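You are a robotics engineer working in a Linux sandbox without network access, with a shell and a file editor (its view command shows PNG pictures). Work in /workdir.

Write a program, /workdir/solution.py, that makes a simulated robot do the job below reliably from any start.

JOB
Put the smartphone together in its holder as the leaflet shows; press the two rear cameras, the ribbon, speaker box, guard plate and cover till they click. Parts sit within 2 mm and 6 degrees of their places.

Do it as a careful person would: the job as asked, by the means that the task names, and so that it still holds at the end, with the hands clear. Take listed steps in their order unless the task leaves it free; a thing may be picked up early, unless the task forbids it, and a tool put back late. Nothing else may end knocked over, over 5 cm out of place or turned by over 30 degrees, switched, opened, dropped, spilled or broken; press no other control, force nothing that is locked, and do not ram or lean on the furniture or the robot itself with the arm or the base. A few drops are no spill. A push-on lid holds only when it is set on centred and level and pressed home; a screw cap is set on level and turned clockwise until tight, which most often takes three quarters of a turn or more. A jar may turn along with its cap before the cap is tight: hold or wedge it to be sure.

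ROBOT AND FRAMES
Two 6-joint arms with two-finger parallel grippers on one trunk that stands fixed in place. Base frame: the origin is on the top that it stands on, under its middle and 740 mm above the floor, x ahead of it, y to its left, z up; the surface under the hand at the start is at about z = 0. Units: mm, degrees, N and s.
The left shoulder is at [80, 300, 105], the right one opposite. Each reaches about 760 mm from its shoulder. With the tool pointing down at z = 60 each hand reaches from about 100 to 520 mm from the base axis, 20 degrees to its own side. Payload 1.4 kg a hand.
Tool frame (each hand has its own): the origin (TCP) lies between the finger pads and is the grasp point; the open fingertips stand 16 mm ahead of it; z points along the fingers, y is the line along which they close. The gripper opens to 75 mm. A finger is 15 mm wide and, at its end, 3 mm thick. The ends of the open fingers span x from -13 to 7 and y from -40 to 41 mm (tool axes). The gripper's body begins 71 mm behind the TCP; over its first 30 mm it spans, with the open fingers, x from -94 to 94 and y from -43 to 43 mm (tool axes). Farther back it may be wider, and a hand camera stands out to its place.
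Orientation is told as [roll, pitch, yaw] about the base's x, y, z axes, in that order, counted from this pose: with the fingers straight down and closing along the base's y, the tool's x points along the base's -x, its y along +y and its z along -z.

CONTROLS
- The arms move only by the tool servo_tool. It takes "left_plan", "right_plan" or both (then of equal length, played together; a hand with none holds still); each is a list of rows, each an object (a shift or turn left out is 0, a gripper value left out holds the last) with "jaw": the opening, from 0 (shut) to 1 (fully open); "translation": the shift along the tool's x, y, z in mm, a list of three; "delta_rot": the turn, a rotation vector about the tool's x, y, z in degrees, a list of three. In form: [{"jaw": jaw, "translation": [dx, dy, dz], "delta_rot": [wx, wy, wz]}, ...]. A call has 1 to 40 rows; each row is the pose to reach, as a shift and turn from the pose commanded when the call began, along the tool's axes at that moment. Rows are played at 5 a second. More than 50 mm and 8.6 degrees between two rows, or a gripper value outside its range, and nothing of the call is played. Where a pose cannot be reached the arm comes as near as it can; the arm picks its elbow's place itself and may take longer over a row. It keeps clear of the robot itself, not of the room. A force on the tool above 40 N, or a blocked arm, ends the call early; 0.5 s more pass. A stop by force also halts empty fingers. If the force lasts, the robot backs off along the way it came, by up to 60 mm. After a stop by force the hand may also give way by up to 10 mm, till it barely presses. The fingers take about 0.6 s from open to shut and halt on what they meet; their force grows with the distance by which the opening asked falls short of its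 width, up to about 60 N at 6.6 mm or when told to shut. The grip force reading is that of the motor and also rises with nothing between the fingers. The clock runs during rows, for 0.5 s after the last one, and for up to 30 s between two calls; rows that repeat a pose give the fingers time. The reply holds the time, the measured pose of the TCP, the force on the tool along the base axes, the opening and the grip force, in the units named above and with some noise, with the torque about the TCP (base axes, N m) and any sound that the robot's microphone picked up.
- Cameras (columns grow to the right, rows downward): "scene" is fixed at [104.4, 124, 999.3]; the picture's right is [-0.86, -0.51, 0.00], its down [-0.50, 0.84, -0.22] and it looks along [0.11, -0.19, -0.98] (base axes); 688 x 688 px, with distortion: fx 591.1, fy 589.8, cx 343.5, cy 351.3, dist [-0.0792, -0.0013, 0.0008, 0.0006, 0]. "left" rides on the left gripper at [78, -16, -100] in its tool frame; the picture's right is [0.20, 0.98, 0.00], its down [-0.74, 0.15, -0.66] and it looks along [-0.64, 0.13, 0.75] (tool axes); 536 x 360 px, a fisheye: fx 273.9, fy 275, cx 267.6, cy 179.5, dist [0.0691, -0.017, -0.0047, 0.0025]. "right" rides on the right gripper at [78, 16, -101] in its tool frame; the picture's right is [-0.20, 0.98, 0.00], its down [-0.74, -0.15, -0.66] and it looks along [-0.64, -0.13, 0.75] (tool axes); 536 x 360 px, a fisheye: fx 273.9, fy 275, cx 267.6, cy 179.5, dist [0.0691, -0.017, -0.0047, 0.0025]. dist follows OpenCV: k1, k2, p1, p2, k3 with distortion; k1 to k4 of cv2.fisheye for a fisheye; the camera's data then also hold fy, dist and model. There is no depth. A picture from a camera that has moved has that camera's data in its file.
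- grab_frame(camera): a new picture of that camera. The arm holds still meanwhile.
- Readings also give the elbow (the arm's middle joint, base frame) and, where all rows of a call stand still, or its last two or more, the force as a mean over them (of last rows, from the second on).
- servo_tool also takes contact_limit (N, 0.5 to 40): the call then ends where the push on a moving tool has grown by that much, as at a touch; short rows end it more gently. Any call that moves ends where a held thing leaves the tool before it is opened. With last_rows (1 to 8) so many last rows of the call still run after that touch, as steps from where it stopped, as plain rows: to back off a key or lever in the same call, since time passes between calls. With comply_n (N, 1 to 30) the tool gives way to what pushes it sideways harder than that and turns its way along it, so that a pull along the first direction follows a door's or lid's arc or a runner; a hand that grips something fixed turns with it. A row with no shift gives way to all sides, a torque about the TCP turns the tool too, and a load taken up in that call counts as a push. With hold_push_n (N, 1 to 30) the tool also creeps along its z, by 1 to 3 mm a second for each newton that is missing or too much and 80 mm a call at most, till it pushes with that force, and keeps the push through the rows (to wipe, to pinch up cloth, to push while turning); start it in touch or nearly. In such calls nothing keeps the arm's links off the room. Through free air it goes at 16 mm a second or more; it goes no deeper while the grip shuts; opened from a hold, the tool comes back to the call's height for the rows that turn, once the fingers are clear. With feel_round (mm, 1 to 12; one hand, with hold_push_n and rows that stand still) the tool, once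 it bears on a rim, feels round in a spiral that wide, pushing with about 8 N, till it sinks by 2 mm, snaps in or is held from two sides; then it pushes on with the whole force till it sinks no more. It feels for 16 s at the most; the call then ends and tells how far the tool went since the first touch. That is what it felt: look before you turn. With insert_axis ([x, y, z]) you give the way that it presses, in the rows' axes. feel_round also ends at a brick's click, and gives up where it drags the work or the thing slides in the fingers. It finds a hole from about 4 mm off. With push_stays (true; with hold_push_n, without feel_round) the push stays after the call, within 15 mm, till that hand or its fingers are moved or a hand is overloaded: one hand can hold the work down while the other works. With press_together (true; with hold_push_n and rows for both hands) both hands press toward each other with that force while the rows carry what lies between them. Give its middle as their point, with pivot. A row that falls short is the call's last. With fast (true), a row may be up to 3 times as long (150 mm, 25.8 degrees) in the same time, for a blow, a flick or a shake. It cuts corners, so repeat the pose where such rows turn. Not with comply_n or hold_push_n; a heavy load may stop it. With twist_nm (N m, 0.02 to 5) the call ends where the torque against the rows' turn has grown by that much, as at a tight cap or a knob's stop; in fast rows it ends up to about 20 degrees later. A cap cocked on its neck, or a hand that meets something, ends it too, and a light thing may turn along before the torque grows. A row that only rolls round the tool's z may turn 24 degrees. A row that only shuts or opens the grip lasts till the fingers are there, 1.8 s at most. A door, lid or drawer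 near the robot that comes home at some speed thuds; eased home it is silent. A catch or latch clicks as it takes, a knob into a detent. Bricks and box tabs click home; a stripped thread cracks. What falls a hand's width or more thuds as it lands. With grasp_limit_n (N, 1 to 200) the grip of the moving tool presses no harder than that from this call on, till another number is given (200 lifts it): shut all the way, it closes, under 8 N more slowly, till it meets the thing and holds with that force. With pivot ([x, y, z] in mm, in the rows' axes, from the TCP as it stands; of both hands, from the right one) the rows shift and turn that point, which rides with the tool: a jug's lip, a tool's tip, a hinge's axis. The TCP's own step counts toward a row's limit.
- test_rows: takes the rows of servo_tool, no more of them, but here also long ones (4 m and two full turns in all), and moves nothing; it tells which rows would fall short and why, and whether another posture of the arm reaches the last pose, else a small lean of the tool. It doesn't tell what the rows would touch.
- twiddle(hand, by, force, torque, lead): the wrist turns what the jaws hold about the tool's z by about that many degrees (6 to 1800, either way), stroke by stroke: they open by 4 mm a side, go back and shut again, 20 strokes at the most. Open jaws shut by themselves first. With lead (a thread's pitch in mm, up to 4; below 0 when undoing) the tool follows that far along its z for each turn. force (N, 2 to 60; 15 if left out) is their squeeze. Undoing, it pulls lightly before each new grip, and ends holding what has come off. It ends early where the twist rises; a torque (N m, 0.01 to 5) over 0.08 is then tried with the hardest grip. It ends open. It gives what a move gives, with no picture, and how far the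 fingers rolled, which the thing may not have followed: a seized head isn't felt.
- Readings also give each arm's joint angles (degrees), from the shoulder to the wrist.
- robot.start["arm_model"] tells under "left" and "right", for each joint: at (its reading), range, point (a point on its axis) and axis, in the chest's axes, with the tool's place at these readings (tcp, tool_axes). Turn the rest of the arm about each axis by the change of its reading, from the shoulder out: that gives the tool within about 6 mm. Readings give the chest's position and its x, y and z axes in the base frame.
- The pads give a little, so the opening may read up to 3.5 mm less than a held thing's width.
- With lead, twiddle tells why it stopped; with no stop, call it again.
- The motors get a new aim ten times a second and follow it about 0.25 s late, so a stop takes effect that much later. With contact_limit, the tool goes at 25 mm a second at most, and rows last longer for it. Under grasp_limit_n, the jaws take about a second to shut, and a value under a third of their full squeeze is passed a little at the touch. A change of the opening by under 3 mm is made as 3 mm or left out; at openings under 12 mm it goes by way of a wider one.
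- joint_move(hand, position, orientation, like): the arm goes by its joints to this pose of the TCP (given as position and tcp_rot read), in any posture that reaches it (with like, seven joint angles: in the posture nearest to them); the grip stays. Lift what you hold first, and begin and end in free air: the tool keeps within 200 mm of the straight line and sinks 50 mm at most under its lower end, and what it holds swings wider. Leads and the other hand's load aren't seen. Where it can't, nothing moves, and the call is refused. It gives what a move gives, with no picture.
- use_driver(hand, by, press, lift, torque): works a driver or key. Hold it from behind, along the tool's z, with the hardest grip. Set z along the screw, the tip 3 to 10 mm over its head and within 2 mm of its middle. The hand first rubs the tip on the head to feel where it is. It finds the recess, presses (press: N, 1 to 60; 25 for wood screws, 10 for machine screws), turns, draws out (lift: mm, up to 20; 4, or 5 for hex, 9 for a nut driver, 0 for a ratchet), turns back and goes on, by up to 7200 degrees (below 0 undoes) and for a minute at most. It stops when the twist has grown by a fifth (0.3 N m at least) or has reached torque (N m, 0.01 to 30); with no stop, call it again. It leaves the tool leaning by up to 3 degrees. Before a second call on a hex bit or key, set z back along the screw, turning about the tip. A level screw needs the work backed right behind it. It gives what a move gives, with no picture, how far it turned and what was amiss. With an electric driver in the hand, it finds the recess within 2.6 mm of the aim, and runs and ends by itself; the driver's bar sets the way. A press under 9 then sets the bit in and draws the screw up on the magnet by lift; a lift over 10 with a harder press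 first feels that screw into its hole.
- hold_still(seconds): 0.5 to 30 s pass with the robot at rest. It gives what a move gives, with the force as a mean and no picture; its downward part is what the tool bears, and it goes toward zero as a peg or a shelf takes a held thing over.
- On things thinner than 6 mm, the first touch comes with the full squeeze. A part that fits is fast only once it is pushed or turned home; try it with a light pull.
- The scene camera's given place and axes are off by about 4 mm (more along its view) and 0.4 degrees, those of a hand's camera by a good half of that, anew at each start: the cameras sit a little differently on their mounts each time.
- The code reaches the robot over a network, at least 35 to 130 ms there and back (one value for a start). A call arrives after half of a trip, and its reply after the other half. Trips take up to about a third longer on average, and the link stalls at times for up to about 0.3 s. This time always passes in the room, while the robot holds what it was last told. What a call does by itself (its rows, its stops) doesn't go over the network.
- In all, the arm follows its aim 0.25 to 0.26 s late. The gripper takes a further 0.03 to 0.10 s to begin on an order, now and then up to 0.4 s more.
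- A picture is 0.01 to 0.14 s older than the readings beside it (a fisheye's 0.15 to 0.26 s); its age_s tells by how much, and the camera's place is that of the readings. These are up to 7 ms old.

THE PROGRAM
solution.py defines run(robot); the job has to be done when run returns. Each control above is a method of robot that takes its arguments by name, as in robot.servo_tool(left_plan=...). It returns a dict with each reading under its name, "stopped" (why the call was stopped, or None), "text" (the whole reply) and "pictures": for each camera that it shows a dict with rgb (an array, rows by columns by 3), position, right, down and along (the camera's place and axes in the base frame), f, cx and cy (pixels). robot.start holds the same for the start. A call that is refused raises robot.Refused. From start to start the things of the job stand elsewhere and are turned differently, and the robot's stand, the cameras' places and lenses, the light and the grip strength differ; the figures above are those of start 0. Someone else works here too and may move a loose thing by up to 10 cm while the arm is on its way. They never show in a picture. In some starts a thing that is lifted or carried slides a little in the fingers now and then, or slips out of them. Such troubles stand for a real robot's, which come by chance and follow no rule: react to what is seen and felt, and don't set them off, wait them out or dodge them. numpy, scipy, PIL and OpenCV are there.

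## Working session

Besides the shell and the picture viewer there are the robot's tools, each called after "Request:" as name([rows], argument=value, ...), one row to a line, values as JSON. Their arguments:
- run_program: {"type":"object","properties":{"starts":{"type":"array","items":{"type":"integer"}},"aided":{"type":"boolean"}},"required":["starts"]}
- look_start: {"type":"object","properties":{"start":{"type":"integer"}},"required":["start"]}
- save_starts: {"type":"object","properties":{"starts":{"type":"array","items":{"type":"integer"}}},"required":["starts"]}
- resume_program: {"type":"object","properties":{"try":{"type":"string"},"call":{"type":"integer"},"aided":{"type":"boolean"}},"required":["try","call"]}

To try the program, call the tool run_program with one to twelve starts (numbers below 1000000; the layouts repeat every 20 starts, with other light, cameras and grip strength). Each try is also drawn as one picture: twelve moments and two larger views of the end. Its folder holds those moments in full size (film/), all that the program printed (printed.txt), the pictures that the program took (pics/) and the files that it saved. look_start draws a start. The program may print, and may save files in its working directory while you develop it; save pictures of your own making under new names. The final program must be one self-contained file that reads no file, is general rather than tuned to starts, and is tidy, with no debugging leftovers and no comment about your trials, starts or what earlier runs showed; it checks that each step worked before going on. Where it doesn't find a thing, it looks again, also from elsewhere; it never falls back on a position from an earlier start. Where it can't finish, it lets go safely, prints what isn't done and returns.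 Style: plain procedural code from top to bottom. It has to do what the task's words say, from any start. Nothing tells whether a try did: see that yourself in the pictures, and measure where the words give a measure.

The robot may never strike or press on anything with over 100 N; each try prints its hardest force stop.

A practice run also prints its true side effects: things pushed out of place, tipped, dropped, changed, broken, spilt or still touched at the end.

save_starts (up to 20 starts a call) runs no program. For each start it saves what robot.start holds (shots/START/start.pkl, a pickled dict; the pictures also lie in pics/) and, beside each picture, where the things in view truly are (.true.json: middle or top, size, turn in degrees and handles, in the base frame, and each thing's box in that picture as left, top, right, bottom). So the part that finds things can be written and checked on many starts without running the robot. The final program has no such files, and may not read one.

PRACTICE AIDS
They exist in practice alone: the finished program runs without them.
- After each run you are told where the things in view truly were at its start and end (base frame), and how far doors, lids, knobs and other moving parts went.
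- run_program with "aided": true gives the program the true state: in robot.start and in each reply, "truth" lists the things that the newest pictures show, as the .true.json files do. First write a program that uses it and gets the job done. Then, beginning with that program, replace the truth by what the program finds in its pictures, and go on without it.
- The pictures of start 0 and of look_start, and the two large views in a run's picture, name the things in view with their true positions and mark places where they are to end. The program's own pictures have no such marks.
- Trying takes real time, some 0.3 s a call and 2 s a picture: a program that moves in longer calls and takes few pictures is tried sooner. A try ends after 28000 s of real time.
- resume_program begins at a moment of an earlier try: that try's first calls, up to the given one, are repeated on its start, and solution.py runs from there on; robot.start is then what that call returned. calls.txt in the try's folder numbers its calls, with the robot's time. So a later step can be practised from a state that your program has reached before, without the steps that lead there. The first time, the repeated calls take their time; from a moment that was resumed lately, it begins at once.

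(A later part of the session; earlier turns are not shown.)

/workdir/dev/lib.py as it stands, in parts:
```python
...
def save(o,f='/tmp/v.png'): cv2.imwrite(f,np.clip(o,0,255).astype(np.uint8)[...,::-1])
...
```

View /tmp/a.png

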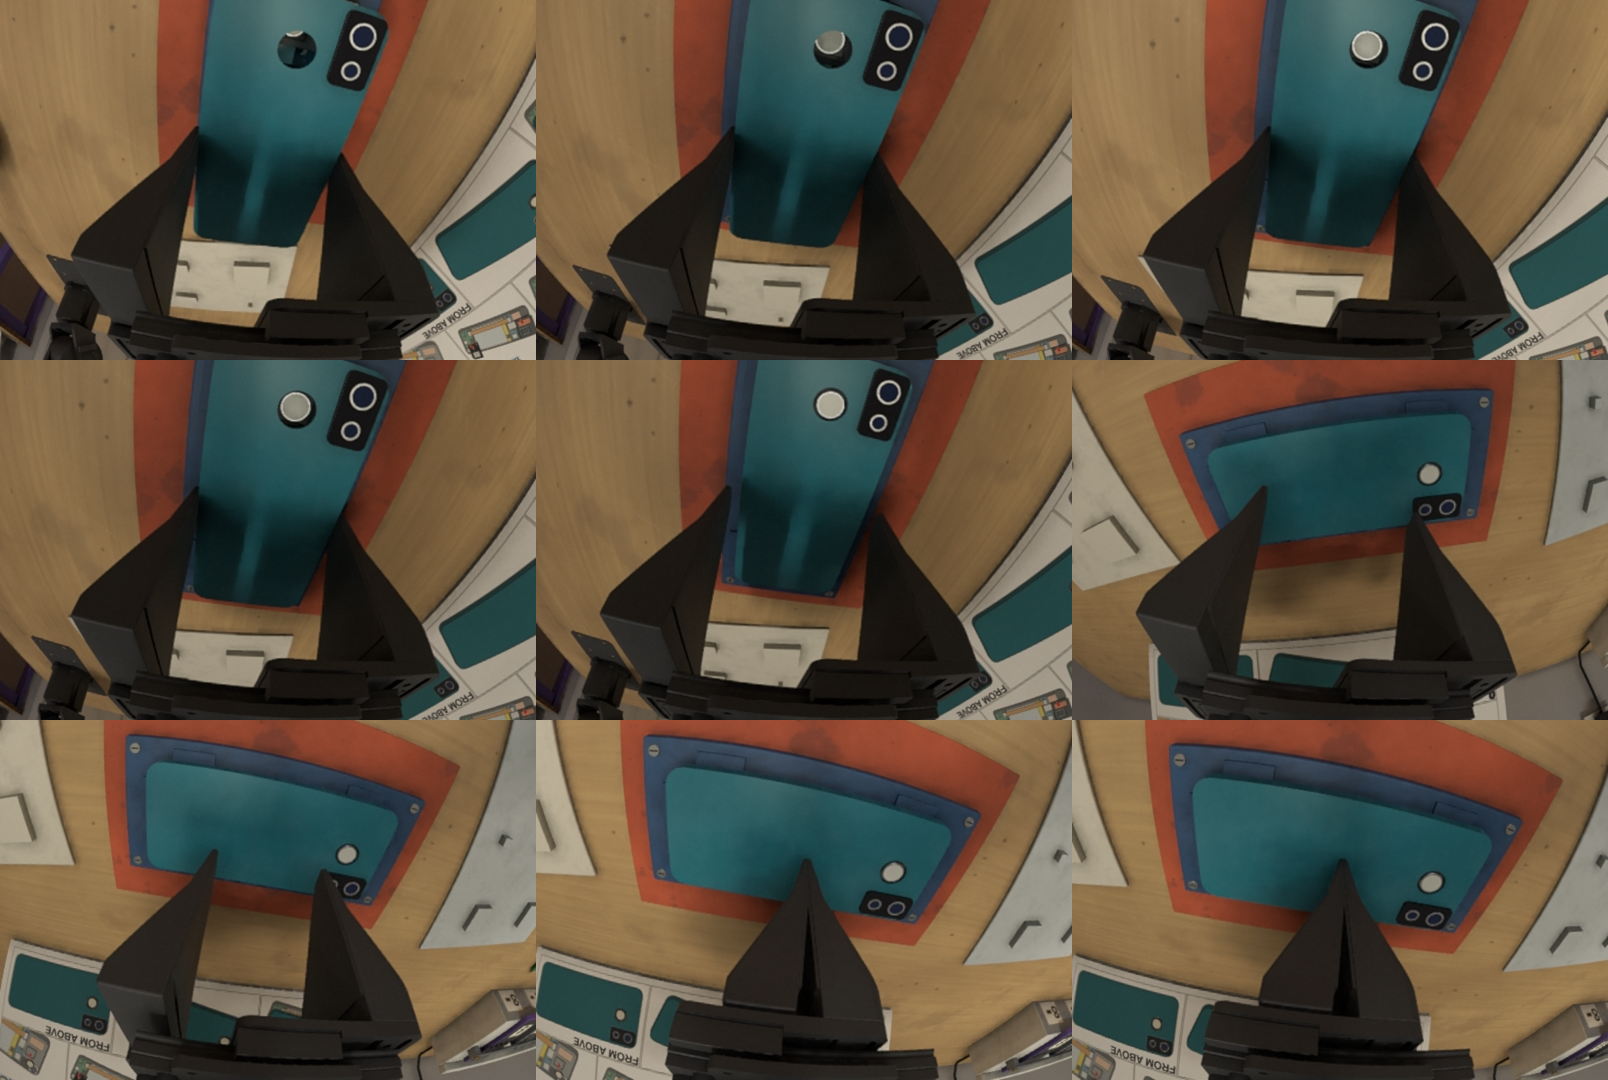

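View /tmp/b.png

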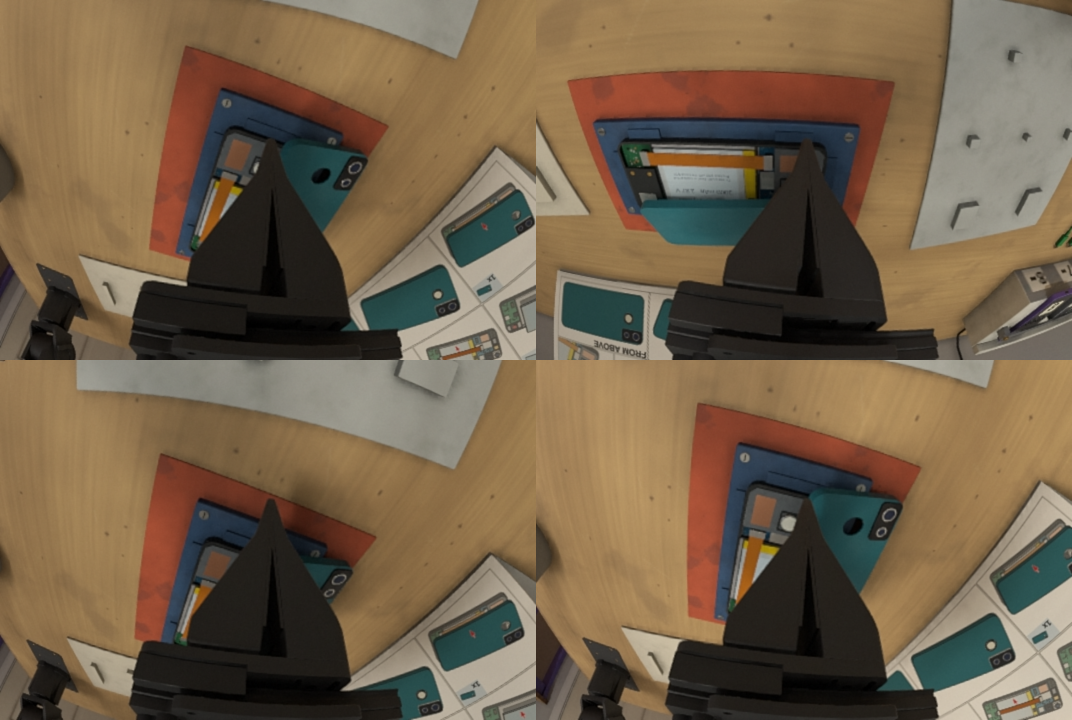

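```bash
cd /workdir && python - <<'E'
from PIL import Image
W=Image.new('RGB',(1600,1000))
import glob
fs=['runs/040_start718/film/07_784s.png','runs/040_start718/film/09_826s.png']+sorted(glob.glob('runs/037_start718/film/*.png'))[-3:]
print(fs)
for i,f in enumerate(fs):
    im=Image.open(f); print(im.size)
    W.paste(im.crop((220,130,380,290)).resize((500,500),Image.LANCZOS),(520*(i%3),500*(i//3)))
W.save('/tmp/a.png')
E
cat runs/037_start718/printed.txt; cat runs/039_start718/printed.txt | tail -30; cat runs/039_start718/solution.py
```

```text
['runs/040_start718/film/07_784s.png', 'runs/040_start718/film/09_826s.png', 'runs/037_start718/film/09_643s.png', 'runs/037_start718/film/10_752s.png', 'runs/037_start718/film/11_839s.png']
(640, 400)
(640, 400)
(640, 400)
(640, 400)
(640, 400)
The phone is put together.
motherboard [293.0, 104.0, 13.0] -90.0 0 [11.0, 14.0]
large camera [316.0, 122.0, 15.0] -90.0 0 [11.0, 19.0]
small camera [316.0, 108.0, 15.0] -90.0 0 [11.0, 18.0]
link ribbon [273.0, 52.0, 15.0] -90.0 0 [14.0, 16.0]
guard plate [285.0, 114.0, 16.0] -90.0 0 [15.0, 17.0]
smartphone frame [293.0, 60.0, 12.0] -90.0 0 [9.0, 15.0]
-- [288.4, 96.6, 33.9] [1.1, -3.6, 15.5] []
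-- [288.7, 96.6, 32.9] [-1.3, -1.4, 21.0] []
-- [287.5, 97.3, 30.3] [-3.1, -0.6, 29.0] []
-- [285.6, 100.4, 49.0] [-2.5, 1.9, -3.4] []
motherboard [294.0, 104.0, 13.0] -90.0 0 [11.0, 14.0]
large camera [317.0, 122.0, 15.0] -90.0 0 [11.0, 19.0]
small camera [316.0, 108.0, 15.0] -90.0 0 [11.0, 18.0]
link ribbon [273.0, 52.0, 15.0] -90.0 0 [14.0, 16.0]
guard plate [285.0, 114.0, 16.0] -90.0 0 [15.0, 17.0]
smartphone frame [293.0, 60.0, 12.0] -90.0 0 [9.0, 15.0]
def run(robot):
    def tell():
        for t in robot.grab_frame(camera='left')['truth']:
            if any(k in t['name'] for k in ('selfie', 'ear ', 'frame', 'guard', 'mother', 'ribbon', 'small camera', 'large camera')) and 'cover' not in t['name']: print(t['name'], t['centre'], t['yaw'], t['tilt'], t['foot_top_z'])
    def heard(r): print('--', r['left_position'], r['left_contact_force'], [l for l in r['text'].split('\n') if 'heard' in l or 'stop' in l])
    tell()
    for force in (12, 20, 28):
        heard(robot.servo_tool(left_plan=[{'translation': [0, 0, 0]}] * 15, hold_push_n=force))
    heard(robot.servo_tool(left_plan=[{'translation': [0, 0, -10 * k]} for k in range(1, 8)]))
    tell()
```

View /tmp/a.png

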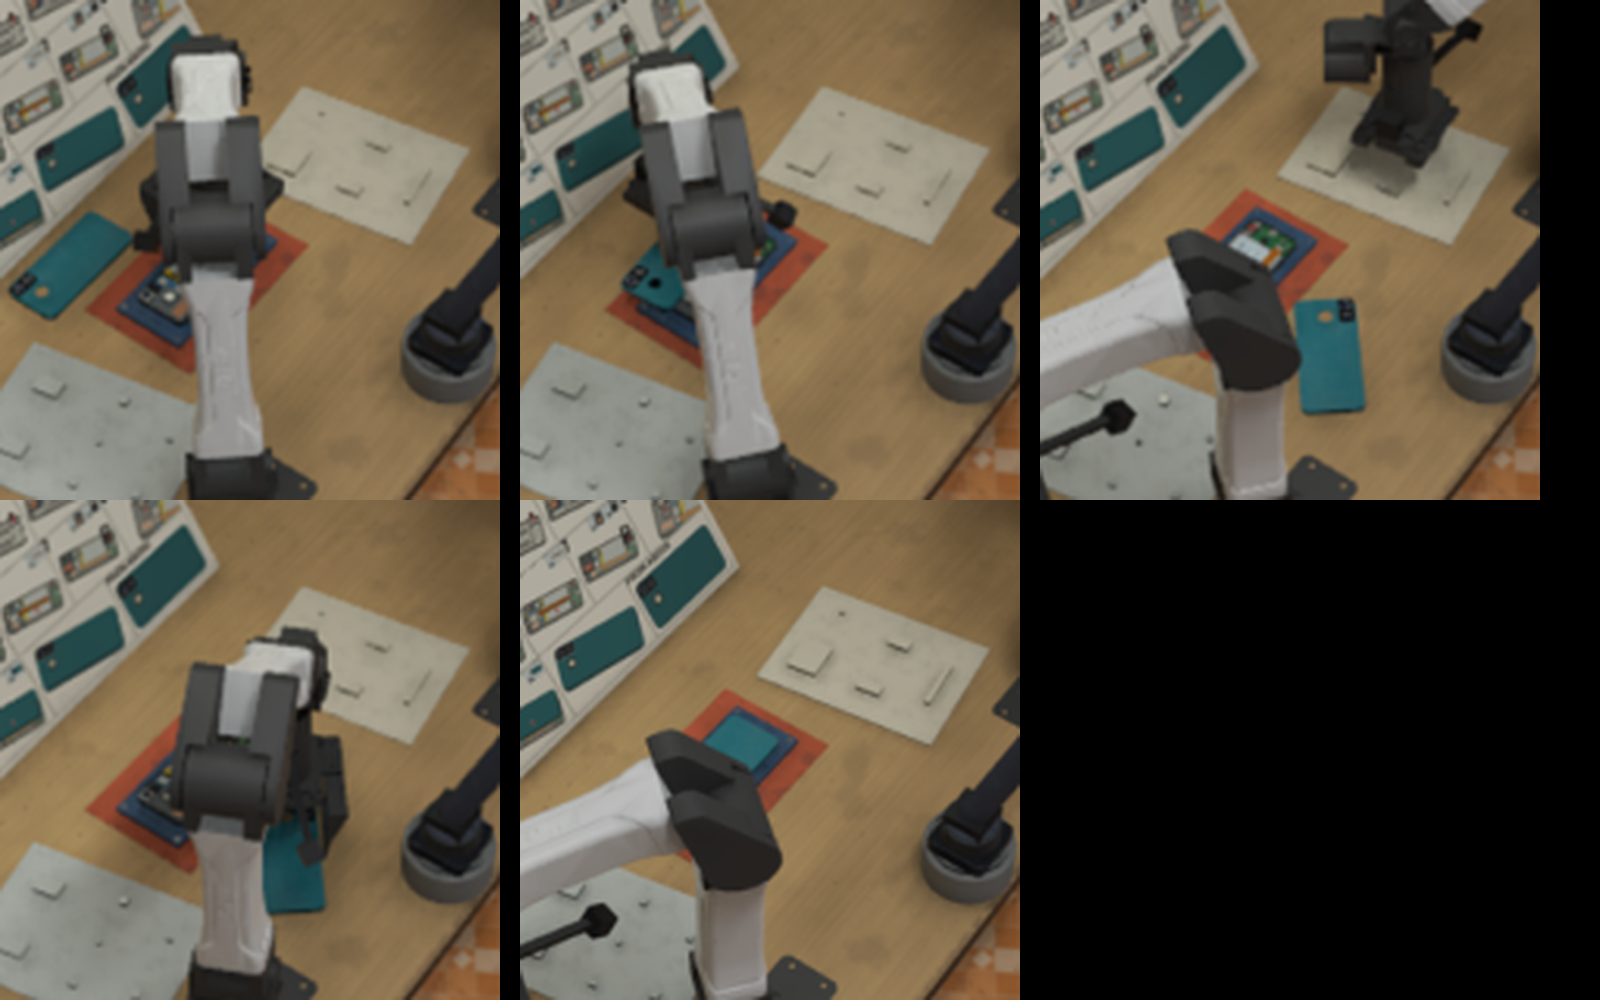

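```bash
cd /workdir && cat dev/off.py; ls runs/037_start718/pics | grep png | tail -50 | tr '\n' ' '; cat src/60_seeing.py
```

```text
"""python dev/off.py RUN HOLDER_X HOLDER_Y n:parts_done ... -> frame pose in the holder, fitted freely in the run's own pictures"""
import sys,json; sys.path.insert(0,'/workdir/dev')
from lib import *
def load(run,n):
    fs=sorted(f for f in glob.glob(f'/workdir/runs/{run}*/pics/*.json') if 'scene' not in f); f=min(fs,key=lambda f:abs(int(f.split('/')[-1].split('_')[0])-n))
    p=json.load(open(f)); p['rgb']=cv2.imread(f[:-4]+'png')[...,::-1].copy(); return f.split('/')[-1][:-5],p
def setup(p,x,y,done):
    things=first_things()
    for n in list(PARTS)[:done]: things[n]=PARTS[n]['base'],PARTS[n]['seat']
    C=camera_pose(p); a=dict(side='left',things=things,sees={'holder':flat(x,y,0,-90)},pose=C@pose((0,0,110))@pose((0,0,-TIP)))
    v=view_of(p,C); r=locate(a,v,'holder',25,0.4)
    if r: a['sees']['holder']=r[0]
    return a,v,r
if __name__=='__main__':
    run,x,y=sys.argv[1],float(sys.argv[2]),float(sys.argv[3])
    for arg in sys.argv[4:]:
        n,done=map(int,arg.split(':')); f,p=load(run,n); a,v,r=setup(p,x,y,done)
        if not r: print(f,'none'); continue
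        b={**a,'things':{k:e for k,e in a['things'].items() if lineage(a,k)[-1]!='holder'}}
        for _ in range(2):
            H=fit([v],[(SHAPES['holder'],where(a,'holder'))]+[(SHAPES[k],where(a,k)) for k in SHAPES if 'frame' in lineage(a,k)],[0],where(a,'holder'),np.array([1,1,1,.5,.5,.5]),3)
            F0=where(a,'frame'); a['sees']['holder']=H[0]@where(a,'holder'); put(a,'frame',F0)
            T,s=track(a,[v],'frame','holder',(1,1,2,1.5,1.5,1),6); put(a,'frame',T)
        print(f,'%.2f %.2f %.2f'%(r[1],H[1],s),show(a['things']['frame'][1]))
455_left.png 458_left.png 460_left.png 462_left.png 470_right.png 472_right.png 474_right.png 479_right.png 481_right.png 483_right.png 485_right.png 487_right.png 489_right.png 493_right.png 495_right.png 497_right.png 499_right.png 502_right.png 510_left.png 512_left.png 514_left.png 518_left.png 521_left.png 523_left.png 525_left.png 529_left.png 531_left.png 533_left.png 535_left.png 537_left.png 539_left.png 542_left.png 546_left.png 548_left.png 550_left.png 554_left.png 556_left.png 558_left.png 560_left.png 562_left.png 565_left.png 569_left.png 571_left.png 573_left.png 575_left.png 579_left.png 581_left.png 583_left.png 585_left.png 587_left.png # ---------------------------------------------------------------- keeping track of things
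# things[name] is (what it lies on or the side of the hand that holds it, its pose there). What stands on the table
# has no entry; each arm keeps its own pose for it in arm['sees'], since the two arms' readings err differently.


def where(arm, name):
    if name == arm['side']:
        return arm['pose']
    if name not in arm['things']:
        return arm['sees'][name]
    parent, T = arm['things'][name]
    return where(arm, parent) @ T


def lineage(arm, name):
    return [name] + (lineage(arm, arm['things'][name][0]) if name in arm['things'] else [])


def put(arm, name, T, parent=None):
    """Record that `name` was seen at pose T, on `parent` or where it was before."""
    if parent is None and name not in arm['things']:
        arm['sees'][name] = T
    else:
        parent = parent or arm['things'][name][0]
        arm['things'][name] = (parent, inv(where(arm, parent)) @ T)


def held_by(arm):
    return next((name for name, (parent, _) in arm['things'].items() if parent == arm['side']), None)


def hand_bodies(arm):
    T = inv(arm['mount'])
    return [(FINGERS[side], T @ pose((0, side * arm['gap'] / 2, 0))) for side in (-1, 1)] + [(PALM, T)]


def view_of(picture, camera, blockers=()):
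    return {'lens': picture, 'image': picture['rgb'].astype(np.float32), 'camera': camera, 'blockers': list(blockers)}


def look(arm):
    reply = arm['robot'].grab_frame(camera=arm['side'])
    arm['clicks'] += clicked(reply)
    arm['view'] = view_of(reply['pictures'][arm['side']], arm['pose'] @ arm['mount'], hand_bodies(arm))
    return arm['view']


def find_fingers(arm, picture):
    """Set the camera's place on the hand from where the open fingers stand in its picture."""
    motion, share = fit([view_of(picture, np.eye(4))], hand_bodies(arm), [0, 1, 2], inv(arm['mount']),
                        np.array([3, 3, 3, 0.25, 0.25, 0.25]), 20)
    if share > 0.6:
        arm['mount'] = arm['mount'] @ inv(motion)
    return share


def track(arm, views, name, station, spread, reach=3.0, pivot=None):
    """Fit `name`, with all that lies on it, to pictures of `station`. Returns its pose and the share confirmed."""
    names = [n for n in SHAPES if lineage(arm, n)[-1] in (station, arm['side'])]
    movers = [k for k, n in enumerate(names) if name in lineage(arm, n)]
    motion, share = fit(views, [(SHAPES[n], where(arm, n)) for n in names], movers, where(arm, name) if pivot is None else pivot,
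                        np.r_[spread[:5], 0 if name in ROUND else spread[5]], reach)
    return motion @ where(arm, name), share


def likeness(arm, view, name):
    """From -1 to 1: how much more the picture looks as it would with a part where it is thought to be than without."""
    station, size, to_camera = lineage(arm, name)[-1], abs(SHAPES[name]['points']).max(0), inv(view['camera'])
    step = max(0.5, size[0] / 30)
    X = apply(to_camera @ where(arm, name), ground_grid(size[:2] + 8, step) + (0, 0, size[2] / 2))
    at = project(view['lens'], X)
    seen, inside, misses = hues(sample(view['image'], at)), in_picture(view, at), []
    for without in (None, name):
        bodies = [(body, to_camera @ where(arm, station) @ T) for body, T in group(arm, station, without)]
        drawn = cast(X / np.linalg.norm(X, axis=2, keepdims=True), bodies + view['blockers'])[0][..., :3]
        misses.append((seen - hues(cv2.GaussianBlur(drawn ** GAMMA, (0, 0), 0.5 / step) ** (1 / GAMMA)))[inside])
    if not inside.any():
        return 0.0
    weight = np.linalg.norm(misses[0] - misses[1], axis=1)
    errors = [weight @ np.linalg.norm(miss - np.median(miss, axis=0), axis=1) for miss in misses]
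    return (errors[1] - errors[0]) / (sum(errors) + 1e-6)


def locate(arm, view, station, doubt, least):
    """Pose of a station in a picture and the share of its edges confirmed, or None if that stays under `least`.

    `doubt` (mm) is how far it may have seemed to move."""
    pivot, best = pose(apply(arm['pose'], (0, 0, TIP))), (None, 0.0)
    for wider in (min(doubt, 5), 12, 25):
        T, share = track(arm, [view], station, station, [wider] * 3 + [wider / 3] * 3, min(2.5 * wider + 1, 45), pivot)
        if share > best[1] + 0.06:
            best = T, share
        if best[1] > (0.9 if wider < doubt else least):
            return best
    return None


def sight(arm, view, station, doubt):
    """Update the pose of a station from a picture, by its own edges alone if what lies on it has been moved or
    covered up. False if it isn't there."""
    bare = {**arm, 'things': {name: entry for name, entry in arm['things'].items() if lineage(arm, name)[-1] != station}}
    found = locate(arm, view, station, doubt, 0.5) or locate(bare, view, station, doubt, 0.66)
    if found:
        put(arm, station, found[0])
    return bool(found)


def observe(arm, base, doubt):
    """Take a picture and update the pose of the station that `base` belongs to. Raises Gone if it is gone."""
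    view, station = look(arm), lineage(arm, base)[-1]
    if not sight(arm, view, station, doubt):
        raise Gone(station)
    if station == 'holder':
        put(arm, 'frame', track(arm, [view], 'frame', station, (0.15, 0.15, 0.01, 0.01, 0.01, 0.15))[0])
    return view


def first_things():
    things = {name: (rest, flat(*place)) for name, (rest, place, _) in ON_REST.items()}
    return {**things, 'frame': ('holder', np.eye(4))}


def on_station(arm, name):
    """The pose of a thing in the axes of its station."""
    parent, T = arm['things'].get(name, (None, np.eye(4)))
    return on_station(arm, parent) @ T if parent else T


def group(arm, station, without=None):
    """The bodies of a station, posed about its origin."""
    return [(SHAPES[n], on_station(arm, n)) for n in SHAPES if lineage(arm, n)[-1] == station and without not in lineage(arm, n)]


def height_over(bodies, points):
    """How high points stand over the bodies below them, or over the table."""
    eye = pose((0, 0, -1e5))
    X = apply(eye, points)
    distance = np.linalg.norm(X, axis=1)
    depth = cast(X / distance[:, None], [(body, eye @ T) for body, T in bodies])[1]
    return np.minimum(depth - distance, points[:, 2])


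def headroom(bodies, tool, gaps, margin=0.5):
    """Height of the fingers over the bodies, with the tool at a pose among them and any of these openings."""
    points = [(x, side * (gap / 2 + y), TIP - up)
              for up in (0, 1, 2, 4, 7) for gap in gaps for side in (-1, 1)
              for x in np.linspace(-3.8 - 1.16 * up - margin, 6.5 + margin, 14 + 2 * up)
              for y in np.linspace(-margin, 2.7 + 0.2 * up + margin, 6)]
    return height_over(bodies, apply(tool, points)).min()


def confirm(arm, views, name, spread, reach):
    """Update the pose of a part from pictures. Raises Gone if it isn't there."""
    T, share = track(arm, views, name, lineage(arm, name)[-1], spread, reach)
    put(arm, name, T)
    like = np.mean([likeness(arm, view, name) for view in views])
    if share + min(like, 3 * like - 0.1) < 0.6:
        raise Gone(name)


def examine(arm, name, spread, reach=4):
    """Look at a part from two sides and update its pose."""
    first = observe(arm, name, 5)
    seen_from = inv(where(arm, arm['things'][name][0])) @ first['camera']
    above = flat(*where(arm, name)[:3, 3] + (0, 0, 30 + TIP), yaw_of(arm['pose'] @ DOWN))
    travel(arm, max((above @ flat(0, 0, 0, turn) @ DOWN for turn in (-70, 70)), key=lambda T: leeway(arm, inverse(arm, T))))
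    second = observe(arm, name, 8)
    first['camera'] = where(arm, arm['things'][name][0]) @ seen_from
    confirm(arm, [first, second], name, spread, reach)
```

```bash
cd /workdir && cat src/20_models.py src/50_moves.py
```

```text
# ---------------------------------------------------------------- the things of the job
# All in mm. The holder and the rests have their origin on the table, parts under their middle; x runs from the
# phone's top to its bottom end.

WOOD, RED, BLUE, GREY, BLACK = (175, 135, 85), (175, 75, 50), (55, 78, 108), (155, 152, 150), (38, 37, 36)
STEEL, GOLD, COPPER, SLATE, TEAL = (165, 163, 160, 1), (170, 135, 62), (175, 122, 86), (92, 94, 96), (42, 108, 116)
GREEN, NAVY, LENS, PALE, CREAM = (42, 98, 62), (45, 95, 125), (28, 40, 76), (165, 167, 163), (185, 172, 148)
TAPE, WHITE, RUBBER, BRONZE = (75, 73, 70), (190, 187, 178), (48, 46, 44), (150, 135, 115)
DIM, DARK, SHADE = (85, 83, 82), (54, 53, 52), (27, 26, 26)
FLOOR = 11
# The pockets of the frame: x, y, width and depth.
POCKETS = {'large camera': (-62.3, 23.2, 14, 14), 'small camera': (-47.5, 23.2, 11, 11), 'coin motor': (58, 24.2, 11, 11),
           'selfie camera': (-64.8, 8.6, 9, 9), 'ear speaker': (-64.8, -6.7, 9, 15)}

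SHAPES = {
    'holder': model(
        block(220, 150, 0, 1.2, RED) + block(183.9, 89.8, 1, 7.9, BLUE, BLUE)
        + [s for x in (-1, 1) for y in (-1, 1) for s in disc(85 * x, 38 * y, 3, 8, 9.4, STEEL)]
        + [s for x in (-1, 1) for y in (-1, 1) for s in block(24, 7, 7, 10.4, BLUE, BLUE, x=50 * x, y=36.9 * y)]
        + [s for x in (-1, 1) for s in block(7, 44, 7, 10.4, BLUE, BLUE, x=76 * x)], 5),
    'frame': model(
        prism(rounded(143, 65, 9), 9, FLOOR, GREY)
        + ring(rounded(144.3, 66, 8.1), rounded(140, 61.8, 6.1), 9, 14.7, DARK, SHADE)
        + [s for y in (-1, 1) for s in block(55, 10, FLOOR, FLOOR + 0.1, TAPE, x=9.5, y=14 * y)]
        + box(-27.1, -25.5, -32, 32, FLOOR, 13.4, DARK, SHADE) + box(44.3, 45.8, -32, 32, FLOOR, 13.5, DARK, SHADE)
        + box(-26, 45, 28.6, 32, FLOOR, 13.6, GREY) + box(-26, 45, -32, -28.5, FLOOR, 13.4, GREY)
        + box(45, 71, 16.5, 18, FLOOR, 13.4, DARK, SHADE)
        + prism([(-71, -15), (-71, -27), (-66, -32), (-59.4, -32), (-59.4, -15)], FLOOR, 12.8, DARK, SHADE)
        + [s for y in (-19.8, -26.9) for s in disc(-65.1, y, 1.7, 12, 14.0, GOLD)]
        + [s for place in POCKETS.values() for s in pocket(*place, 0.65, FLOOR, 12.1, DARK, SHADE)]
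        + [s for x, y, width, depth in POCKETS.values() for s in block(width, depth, FLOOR, FLOOR + 0.03, DIM, x=x, y=y)
           + block(width - 1.2, depth - 1.2, FLOOR, FLOOR + 0.06, (135, 133, 131), x=x, y=y)], 2.5),
    'coin motor': model(disc(0, 0, 5, 0, 2.6, BRONZE, BRONZE) + disc(0, 0, 3.6, 2.2, 2.7, (190, 60, 52)), 1),
    'selfie camera': model(block(8, 8, 0, 2.4, BLACK) + block(8, 8, 2.4, 2.7, GOLD + (1,)), 1),
    'ear speaker': model(block(8, 14, 0, 2.5, BLACK) + block(5.7, 11, 2.2, 2.7, (115, 115, 118, 1)), 1),
    'socket board': model(
        prism(clipped(23.7, 47, 3.2, 1), 0, 0.6, GREEN)
        + box(-11.6, -4, 4.3, 12.5, 0, 2.3, BLACK) + box(4.4, 11.3, 3.2, 11.3, 0, 2.5, STEEL)
        + block(4.2, 9.7, 0, 1.9, BLACK, x=-7.1, y=-12.6) + block(1.1, 9.4, 1.5, 2, GOLD, x=-7.1, y=-12.6), 2),
    'motherboard': model(
        block(31.7, 45.9, 0, 0.5, NAVY, y=-7.8) + box(2.8, 15.9, 15, 31, 0, 0.5, NAVY)
        + box(-15.2, 15, -10.7, 4, 0, 2.4, STEEL) + box(4.8, 13.5, 17.2, 28, 0, 2.1, STEEL)
        + box(-13.8, 2, -27.8, -12.7, 0, 2.1, COPPER)
        + block(4.6, 10.4, 0, 2.2, BLACK, x=9.4, y=-20.2) + block(1.2, 9.4, 1.8, 2.3, GOLD, x=9.4, y=-20.2), 2),
    'small camera': model(
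        block(10, 10, 0, 5, DARK, SHADE) + disc(0, 0, 3.6, 4, 6.4, DARK, SHADE) + disc(0, 0, 2.3, 6.1, 6.6, LENS), 1),
    'large camera': model(
        block(13, 13, 0, 0.6, BLACK) + block(12.3, 12.3, 0.6, 5.8, (175, 173, 170, 1), (130, 130, 128, 1))
        + disc(0, 0, 5.3, 5, 7, BLACK) + disc(0, 0, 4, 6.7, 7.2, LENS), 1),
    'pouch battery': model(
        block(68.4, 55.4, 0, 3.75, (160, 165, 168, 1)) + box(-34.3, -26.5, -27.9, 27.9, 0, 3.8, (200, 170, 35))
        + box(-33.5, -28.5, 12.1, 21.1, 3.6, 4.2, BLACK), 3),
    'link ribbon': model(
        block(80, 10.1, 1, 1.4, (215, 150, 90, 1))
        + [s for x in (-1, 1) for s in block(5.7, 11.1, -1.1, 1.4, STEEL, BLACK, x=42.5 * x)], 2),
    'guard plate': model(
        prism(clipped(31.7, 45.4, 4.2, 0), 0, 1.1, SLATE)
        + box(-11.1, 11.9, -18.1, -5.1, 1, 1.4, COPPER) + pocket(4, 8, 14.3, 14.3, 0.7, 0, 2.3, BLACK), 2),
    'speaker box': model(
        prism(clipped(23.7, 42.9, 4.5, 2), 0, 1.75, (48, 47, 45)) + box(-6.4, 7.5, 2, 17, 1.6, 2.2, STEEL)
        + [s for x in (-1, 1) for s in disc(7 * x, -17, 1.5, 1.6, 2.2, GOLD)], 2),
    'finger reader': model(disc(0, 0, 6.15, 0, 2.2, TAPE, (140, 138, 135, 1)) + disc(0, 0, 5.55, 1.9, 2.4, WHITE), 1),
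    'rear cover': model(
        prism(rounded(146.8, 68.9, 9.3), 0, 6.8, TEAL, (28, 62, 62))
        + prism(rounded(32.1, 17.4, 3.4) + (-55.5, 23.3), 6, 8.4, BLACK)
        + disc(-62.3, 23.3, 5.6, 8.2, 8.8, STEEL) + disc(-62.3, 23.3, 4.4, 8.3, 8.9, LENS)
        + disc(-47.5, 23.3, 4.2, 8.2, 8.8, STEEL) + disc(-47.5, 23.3, 3.1, 8.3, 8.9, LENS), 3),
}
# Each part's rest, its place there, and the size and offset of the pedestal under it.
ON_REST = {
    'coin motor': ('large rest', (52, 70, 11.8), (5.1, 5.1, 0)),
    'socket board': ('large rest', (-41.9, -15.2, 11.8), (14.3, 29.4, 0.2)),
    'pouch battery': ('large rest', (-32, 70, 11.8), (47.5, 36.9, 0)),
    'link ribbon': ('large rest', (0, -85, 10.5), (65.1, 6.4, 0)),
    'speaker box': ('large rest', (38, -14.9, 11.8), (14.2, 27.6, 0)),
    'selfie camera': ('small rest', (0, -15, 11.8), (4.1, 4.1, 0)),
    'ear speaker': ('small rest', (-55, -15, 11.8), (4.1, 8.4, 0)),
    'motherboard': ('small rest', (-42.2, 71, 11.8), (19.3, 31.5, -5.7)),
    'small camera': ('small rest', (35, -80, 11.8), (6, 6, 0)),
    'large camera': ('small rest', (-40, -80, 11.8), (8.2, 8.2, 0)),
    'guard plate': ('small rest', (38, 68, 11.8), (19.5, 30.9, 1.1)),
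    'finger reader': ('small rest', (55, -15, 11.8), (7.1, 7.1, 0)),
}


def rest(name, colour):
    pedestals = [block(width, depth, 4, 11, colour, x=x, y=y + offset)[0]
                 for where, (x, y, _), (width, depth, offset) in ON_REST.values() if where == name]
    return model(block(169.1, 229.1, 0, 4, colour) + pedestals, 3)


RESTS = {'small rest': rest('small rest', PALE), 'large rest': rest('large rest', CREAM)}
SHAPES.update(RESTS)
ROUND = ('coin motor', 'finger reader')  # no picture tells how these are turned

# A finger's cross-sections: z, then x of its far and near side, how far its far side stands back, and its thickness.
FINGER_CUTS = ((15.0, -3.8, 6.5, 0, 2.7), (10.1, -9.5, 6.5, 0, 3.7), (-12.0, -29.4, 6.5, 0.9, 7.5),
               (-50, -60.7, 6.6, 2.8, 23.2), (-72, -60.7, 6.6, 2.8, 34))
TIP = FINGER_CUTS[0][0]


def finger(side):
    cuts = [np.array([(far, side * back, z), (near, 0, z), (near, side * thick, z), (far, side * (back + 1.5), z)])
            for z, far, near, back, thick in FINGER_CUTS]
    return model([solid(np.r_[a, b], RUBBER, RUBBER, (np.r_[a[:2], b[1::-1]], np.r_[a[2:], b[:1:-1]]) if a[0, 2] > -40 else ())
                  for a, b in zip(cuts, cuts[1:])], 1.5)


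FINGERS = {side: finger(side) for side in (-1, 1)}
PALM = model(box(-30, 18, -62, 62, -130, -64, RUBBER, RUBBER), 50)


# ---------------------------------------------------------------- moves

CRUISE = 66.0  # height of the TCP on its way
RUN_UP = 7.0  # length of the slow descent that ends a move


def raised(T, by):
    return pose((0, 0, by)) @ T


def drawn_to(arm, T, distance):
    way = T[:2, 3] - arm['points'][0, :2]
    return flat(*way * (distance / np.linalg.norm(way) - 1)) @ T


def within_reach(arm, goal):
    """Joint angles for `goal`, or for the nearest pose that lies more in the middle of the reach and is turned less."""
    distance = from_foot(arm, goal)
    for shift in range(0, 200, 6):
        q = inverse(arm, drawn_to(arm, goal, distance + shift * np.sign(300 - distance)))
        if q is not None:
            q[5] = np.clip(q[5], arm['limits'][5, 0] + 3, arm['limits'][5, 1] - 3)
        if leeway(arm, q) > 2:
            return q
    return arm['joints']


def route(arm, goal):
    """Stops on the way to `goal`: up to cruising height, round the arm's own foot and down, unless it is close by."""
    way = gap_to(goal, arm['pose'])
    if np.linalg.norm(way[:2]) < 8 + 0.5 * abs(way[2]) and np.linalg.norm(way[3:]) < 10:
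        return []
    ends = []
    for T in (arm['pose'], goal):
        above = raised(T, max(0, CRUISE - T[2, 3]))
        ends.append([above] * int(T[2, 3] < CRUISE - 8) + [drawn_to(arm, above, 215)] * int(from_foot(arm, T) < 195))
    return [within_reach(arm, T) for T in ends[0] + ends[1][::-1]]


def travel(arm, goal, gap=None):
    aims = glide(arm, route(arm, goal) + [within_reach(arm, goal)])
    play(arm, aims + aims[-1:] * 2, gap)


def rise(arm, height, gap=None):
    """Lift the tool straight up."""
    aims = glide(arm, [within_reach(arm, raised(arm['pose'], height))], max(2.0, height / 5))
    play(arm, aims + aims[-1:], gap)


def jaws(arm, gap, rows=3, **options):
    play(arm, [arm['joints']] * rows, gap, **options)


def run_up(arm, q):
    """A joint motion that brings the fingertips straight down to q, and in which every joint turns."""
    J = forward(arm, q)[1][:3]
    options = []
    for elbow in (-1.2, 1.2):
        turn = np.array([1.0, 0, elbow, 0, 0, 1.0])
        turn[[1, 3, 4]] = np.linalg.solve(J[:, [1, 3, 4]], (0, 0, -RUN_UP) - J @ turn)
        options.append(turn)
    return max(options, key=lambda turn: min(abs(turn[[1, 3]])))


def leaning_to(arm, goal):
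    """Joint angles for `goal`, with the hand leaning a little about the fingertips if a joint is at its limit."""
    tip = apply(goal, (0, 0, TIP))
    axis = np.cross((0, 0, 1), tip - arm['points'][0])
    for angle in sorted(range(-7, 8), key=abs):
        q = inverse(arm, pose(tip, axis * angle / np.linalg.norm(axis)) @ pose(-tip) @ goal)
        if leeway(arm, q) > 2:
            return q
    raise Mishap('out of reach')


def settle(arm, goal, gap=None, learn=0.7):
    """Come down on `goal` slowly and with all joints turning the same way each time, so friction and play repeat."""
    q = leaning_to(arm, goal)
    turn = run_up(arm, q)
    lead, trail = np.sign(turn) * friction(arm, q), arm['trail'][np.sign(turn[2])]
    ramp = [q - turn - lead + trail] * 2 + [q - turn * t + lead + trail for t in (1.15, 0.92, 0.69, 0.46, 0.23, 0, 0)]
    stops = route(arm, raised(goal, RUN_UP)) + [q - turn] * int(np.linalg.norm(gap_to(goal, arm['pose'])[:3]) > 6)
    play(arm, glide(arm, stops) + ramp, gap)
    trail += learn * np.clip(q - arm['joints'], -1, 1)


def lean(arm, force):
    """Joint offsets with which the fingertips push with `force` (N along the base's axes)."""
    torque = np.degrees(forward(arm, arm['joints'])[1][:3].T @ force) / 1000
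    return torque / STIFFNESS + np.sign(torque) * friction(arm, arm['joints']) * (0, 1, 1, 0, 0, 0)


def ease(arm, aim, rows=4, **options):
    """Shift the aim slowly to `aim` and stay there a moment."""
    play(arm, list(np.linspace(arm['aim'], aim, rows + 1)[1:]) + [aim] * 2, **options)


def back_off(arm):
    """After a mishap, bring the hand up into free air."""
    if not arm['parked']:
        try:
            rise(arm, max(CRUISE + 5 - arm['pose'][2, 3], 5))
            reset_aim(arm, within_reach(arm, arm['pose']))
        except (Mishap, Gone):
            pass


def park(arm):
    """Draw the hand in and swing it out to its own side, clear of the other arm and of the scene camera's view."""
    if not arm['parked']:
        x, y = arm['points'][0, :2]
        heading = np.degrees(np.arctan2(arm['pose'][1, 3] - y, arm['pose'][0, 3] - x))
        drawn_in, aside = (flat(x, y, 0, angle) @ flat(210, 0, 130) @ DOWN for angle in (heading, np.sign(y) * 55))
        play(arm, glide(arm, route(arm, drawn_in) + [within_reach(arm, drawn_in), within_reach(arm, aside)]))
        reset_aim(arm, within_reach(arm, aside))
        arm['parked'] = True


def clear_way(arms, arm):
    for other in arms:
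        if other is not arm:
            park(other)
```

```bash
cd /workdir && python - <<'E'
from PIL import Image
ns=[521,523,525,529,531,533,535,537,560,562]
import glob
W=Image.new('RGB',(536*3,360*4))
for i,n in enumerate(ns+[565,558]):
    W.paste(Image.open(f'runs/037_start718/pics/{n}_left.png'),(536*(i%3),360*(i//3)))
W.save('/tmp/a.png')
E
```

```text
(no output)
```

View /tmp/a.png

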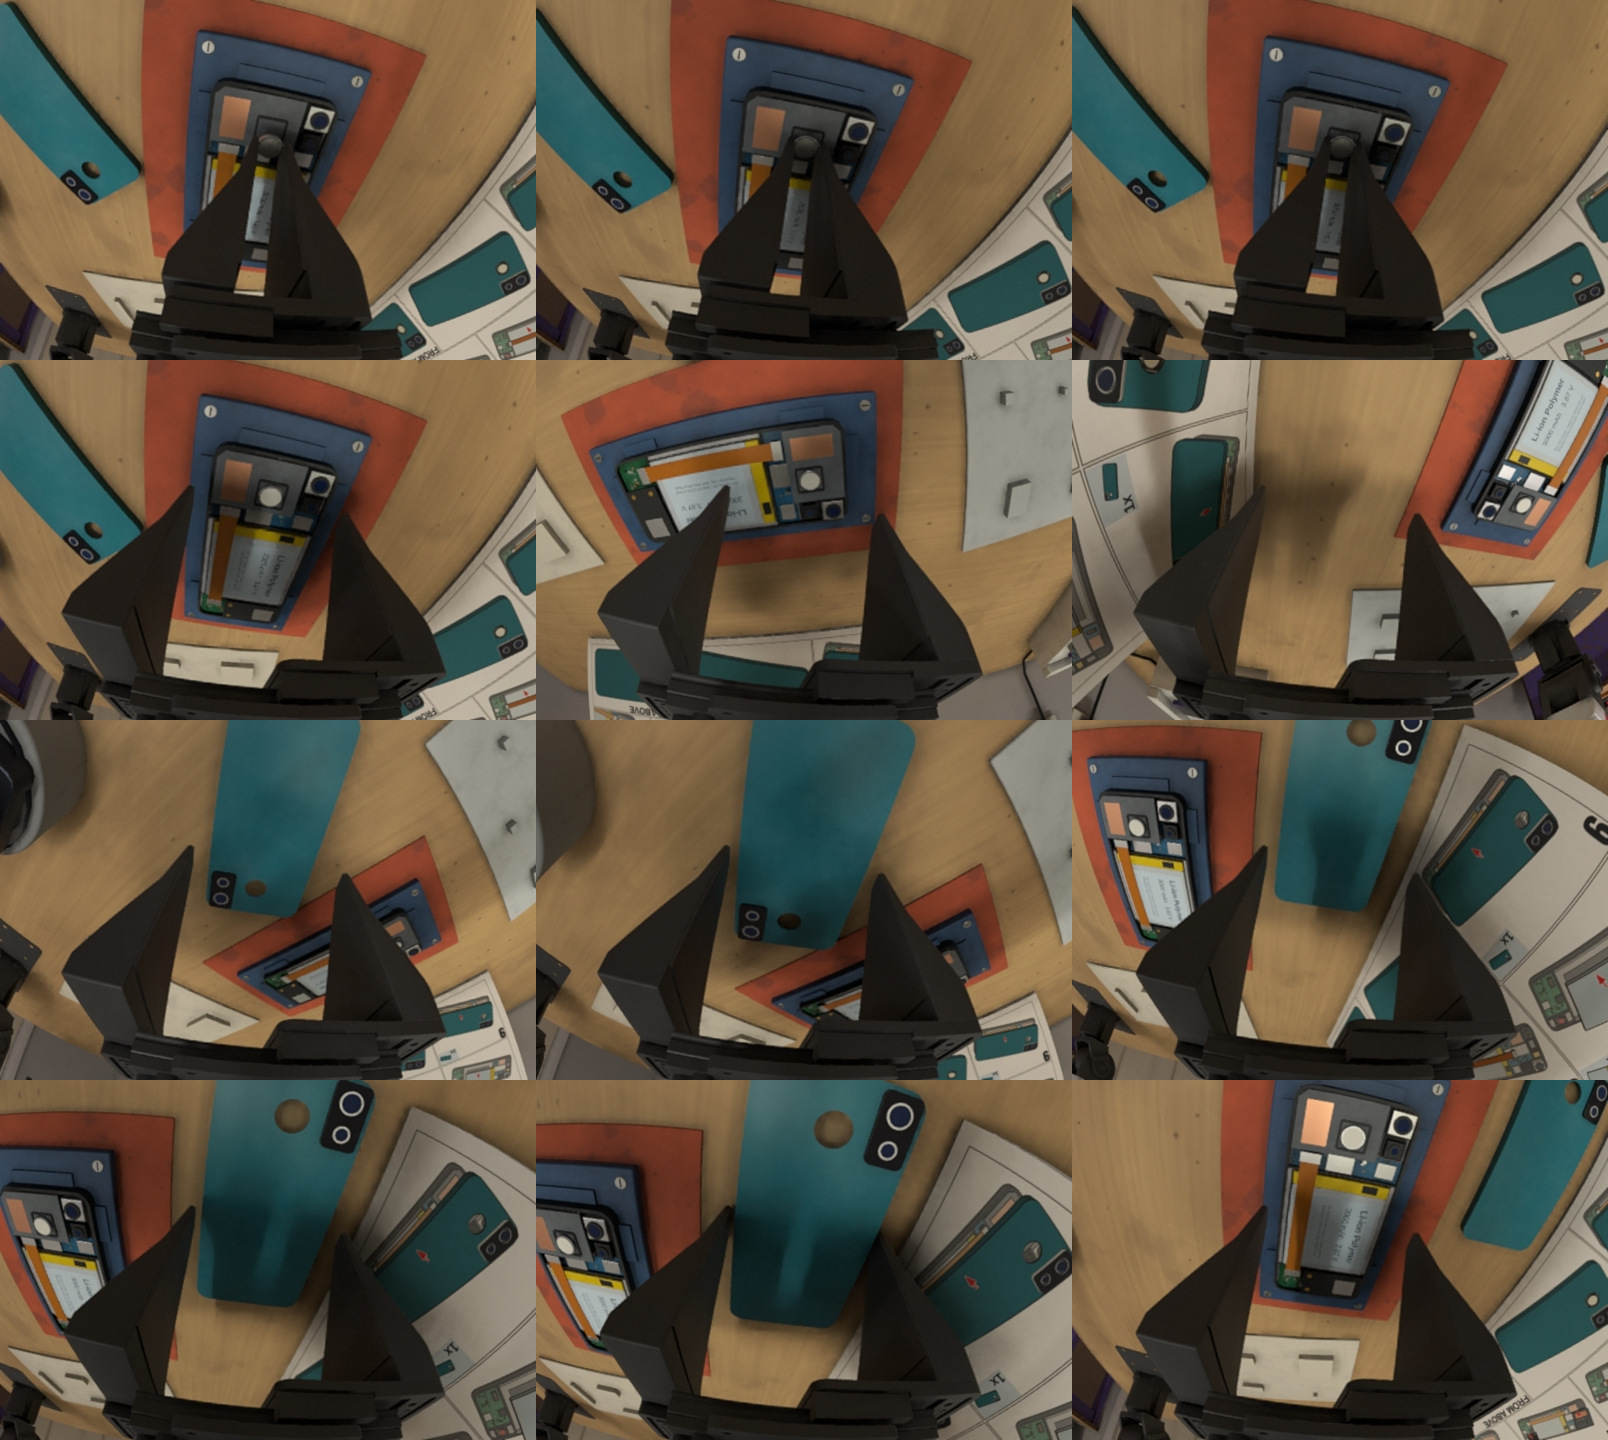

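```bash
cd /workdir && ls runs/037_start712/pics | grep png | tail -32 | tr '\n' ' '; python - <<'E'
from PIL import Image
W=Image.new('RGB',(1600,1100))
for i,(n,b) in enumerate([(529,(190,70,350,200)),(531,(190,40,350,170)),(558,(200,0,360,130)),(533,(390,90,536,208)),(562,(0,90,130,196)),(587,(330,110,460,216))]):
    W.paste(Image.open(f'runs/037_start718/pics/{n}_left.png').crop(b).resize((530,430),Image.LANCZOS),(533*(i%3),440*(i//3)))
W.save('/tmp/a.png')
E
```

```text
498_left.png 500_left.png 502_left.png 504_left.png 506_left.png 510_left.png 513_left.png 517_right.png 519_right.png 521_right.png 523_right.png 525_right.png 527_right.png 532_right.png 534_right.png 536_right.png 540_right.png 542_right.png 544_right.png 546_right.png 548_right.png 550_right.png 552_right.png 557_right.png 559_right.png 561_right.png 563_right.png 567_right.png 569_right.png 571_right.png 573_right.png 575_right.png 
```

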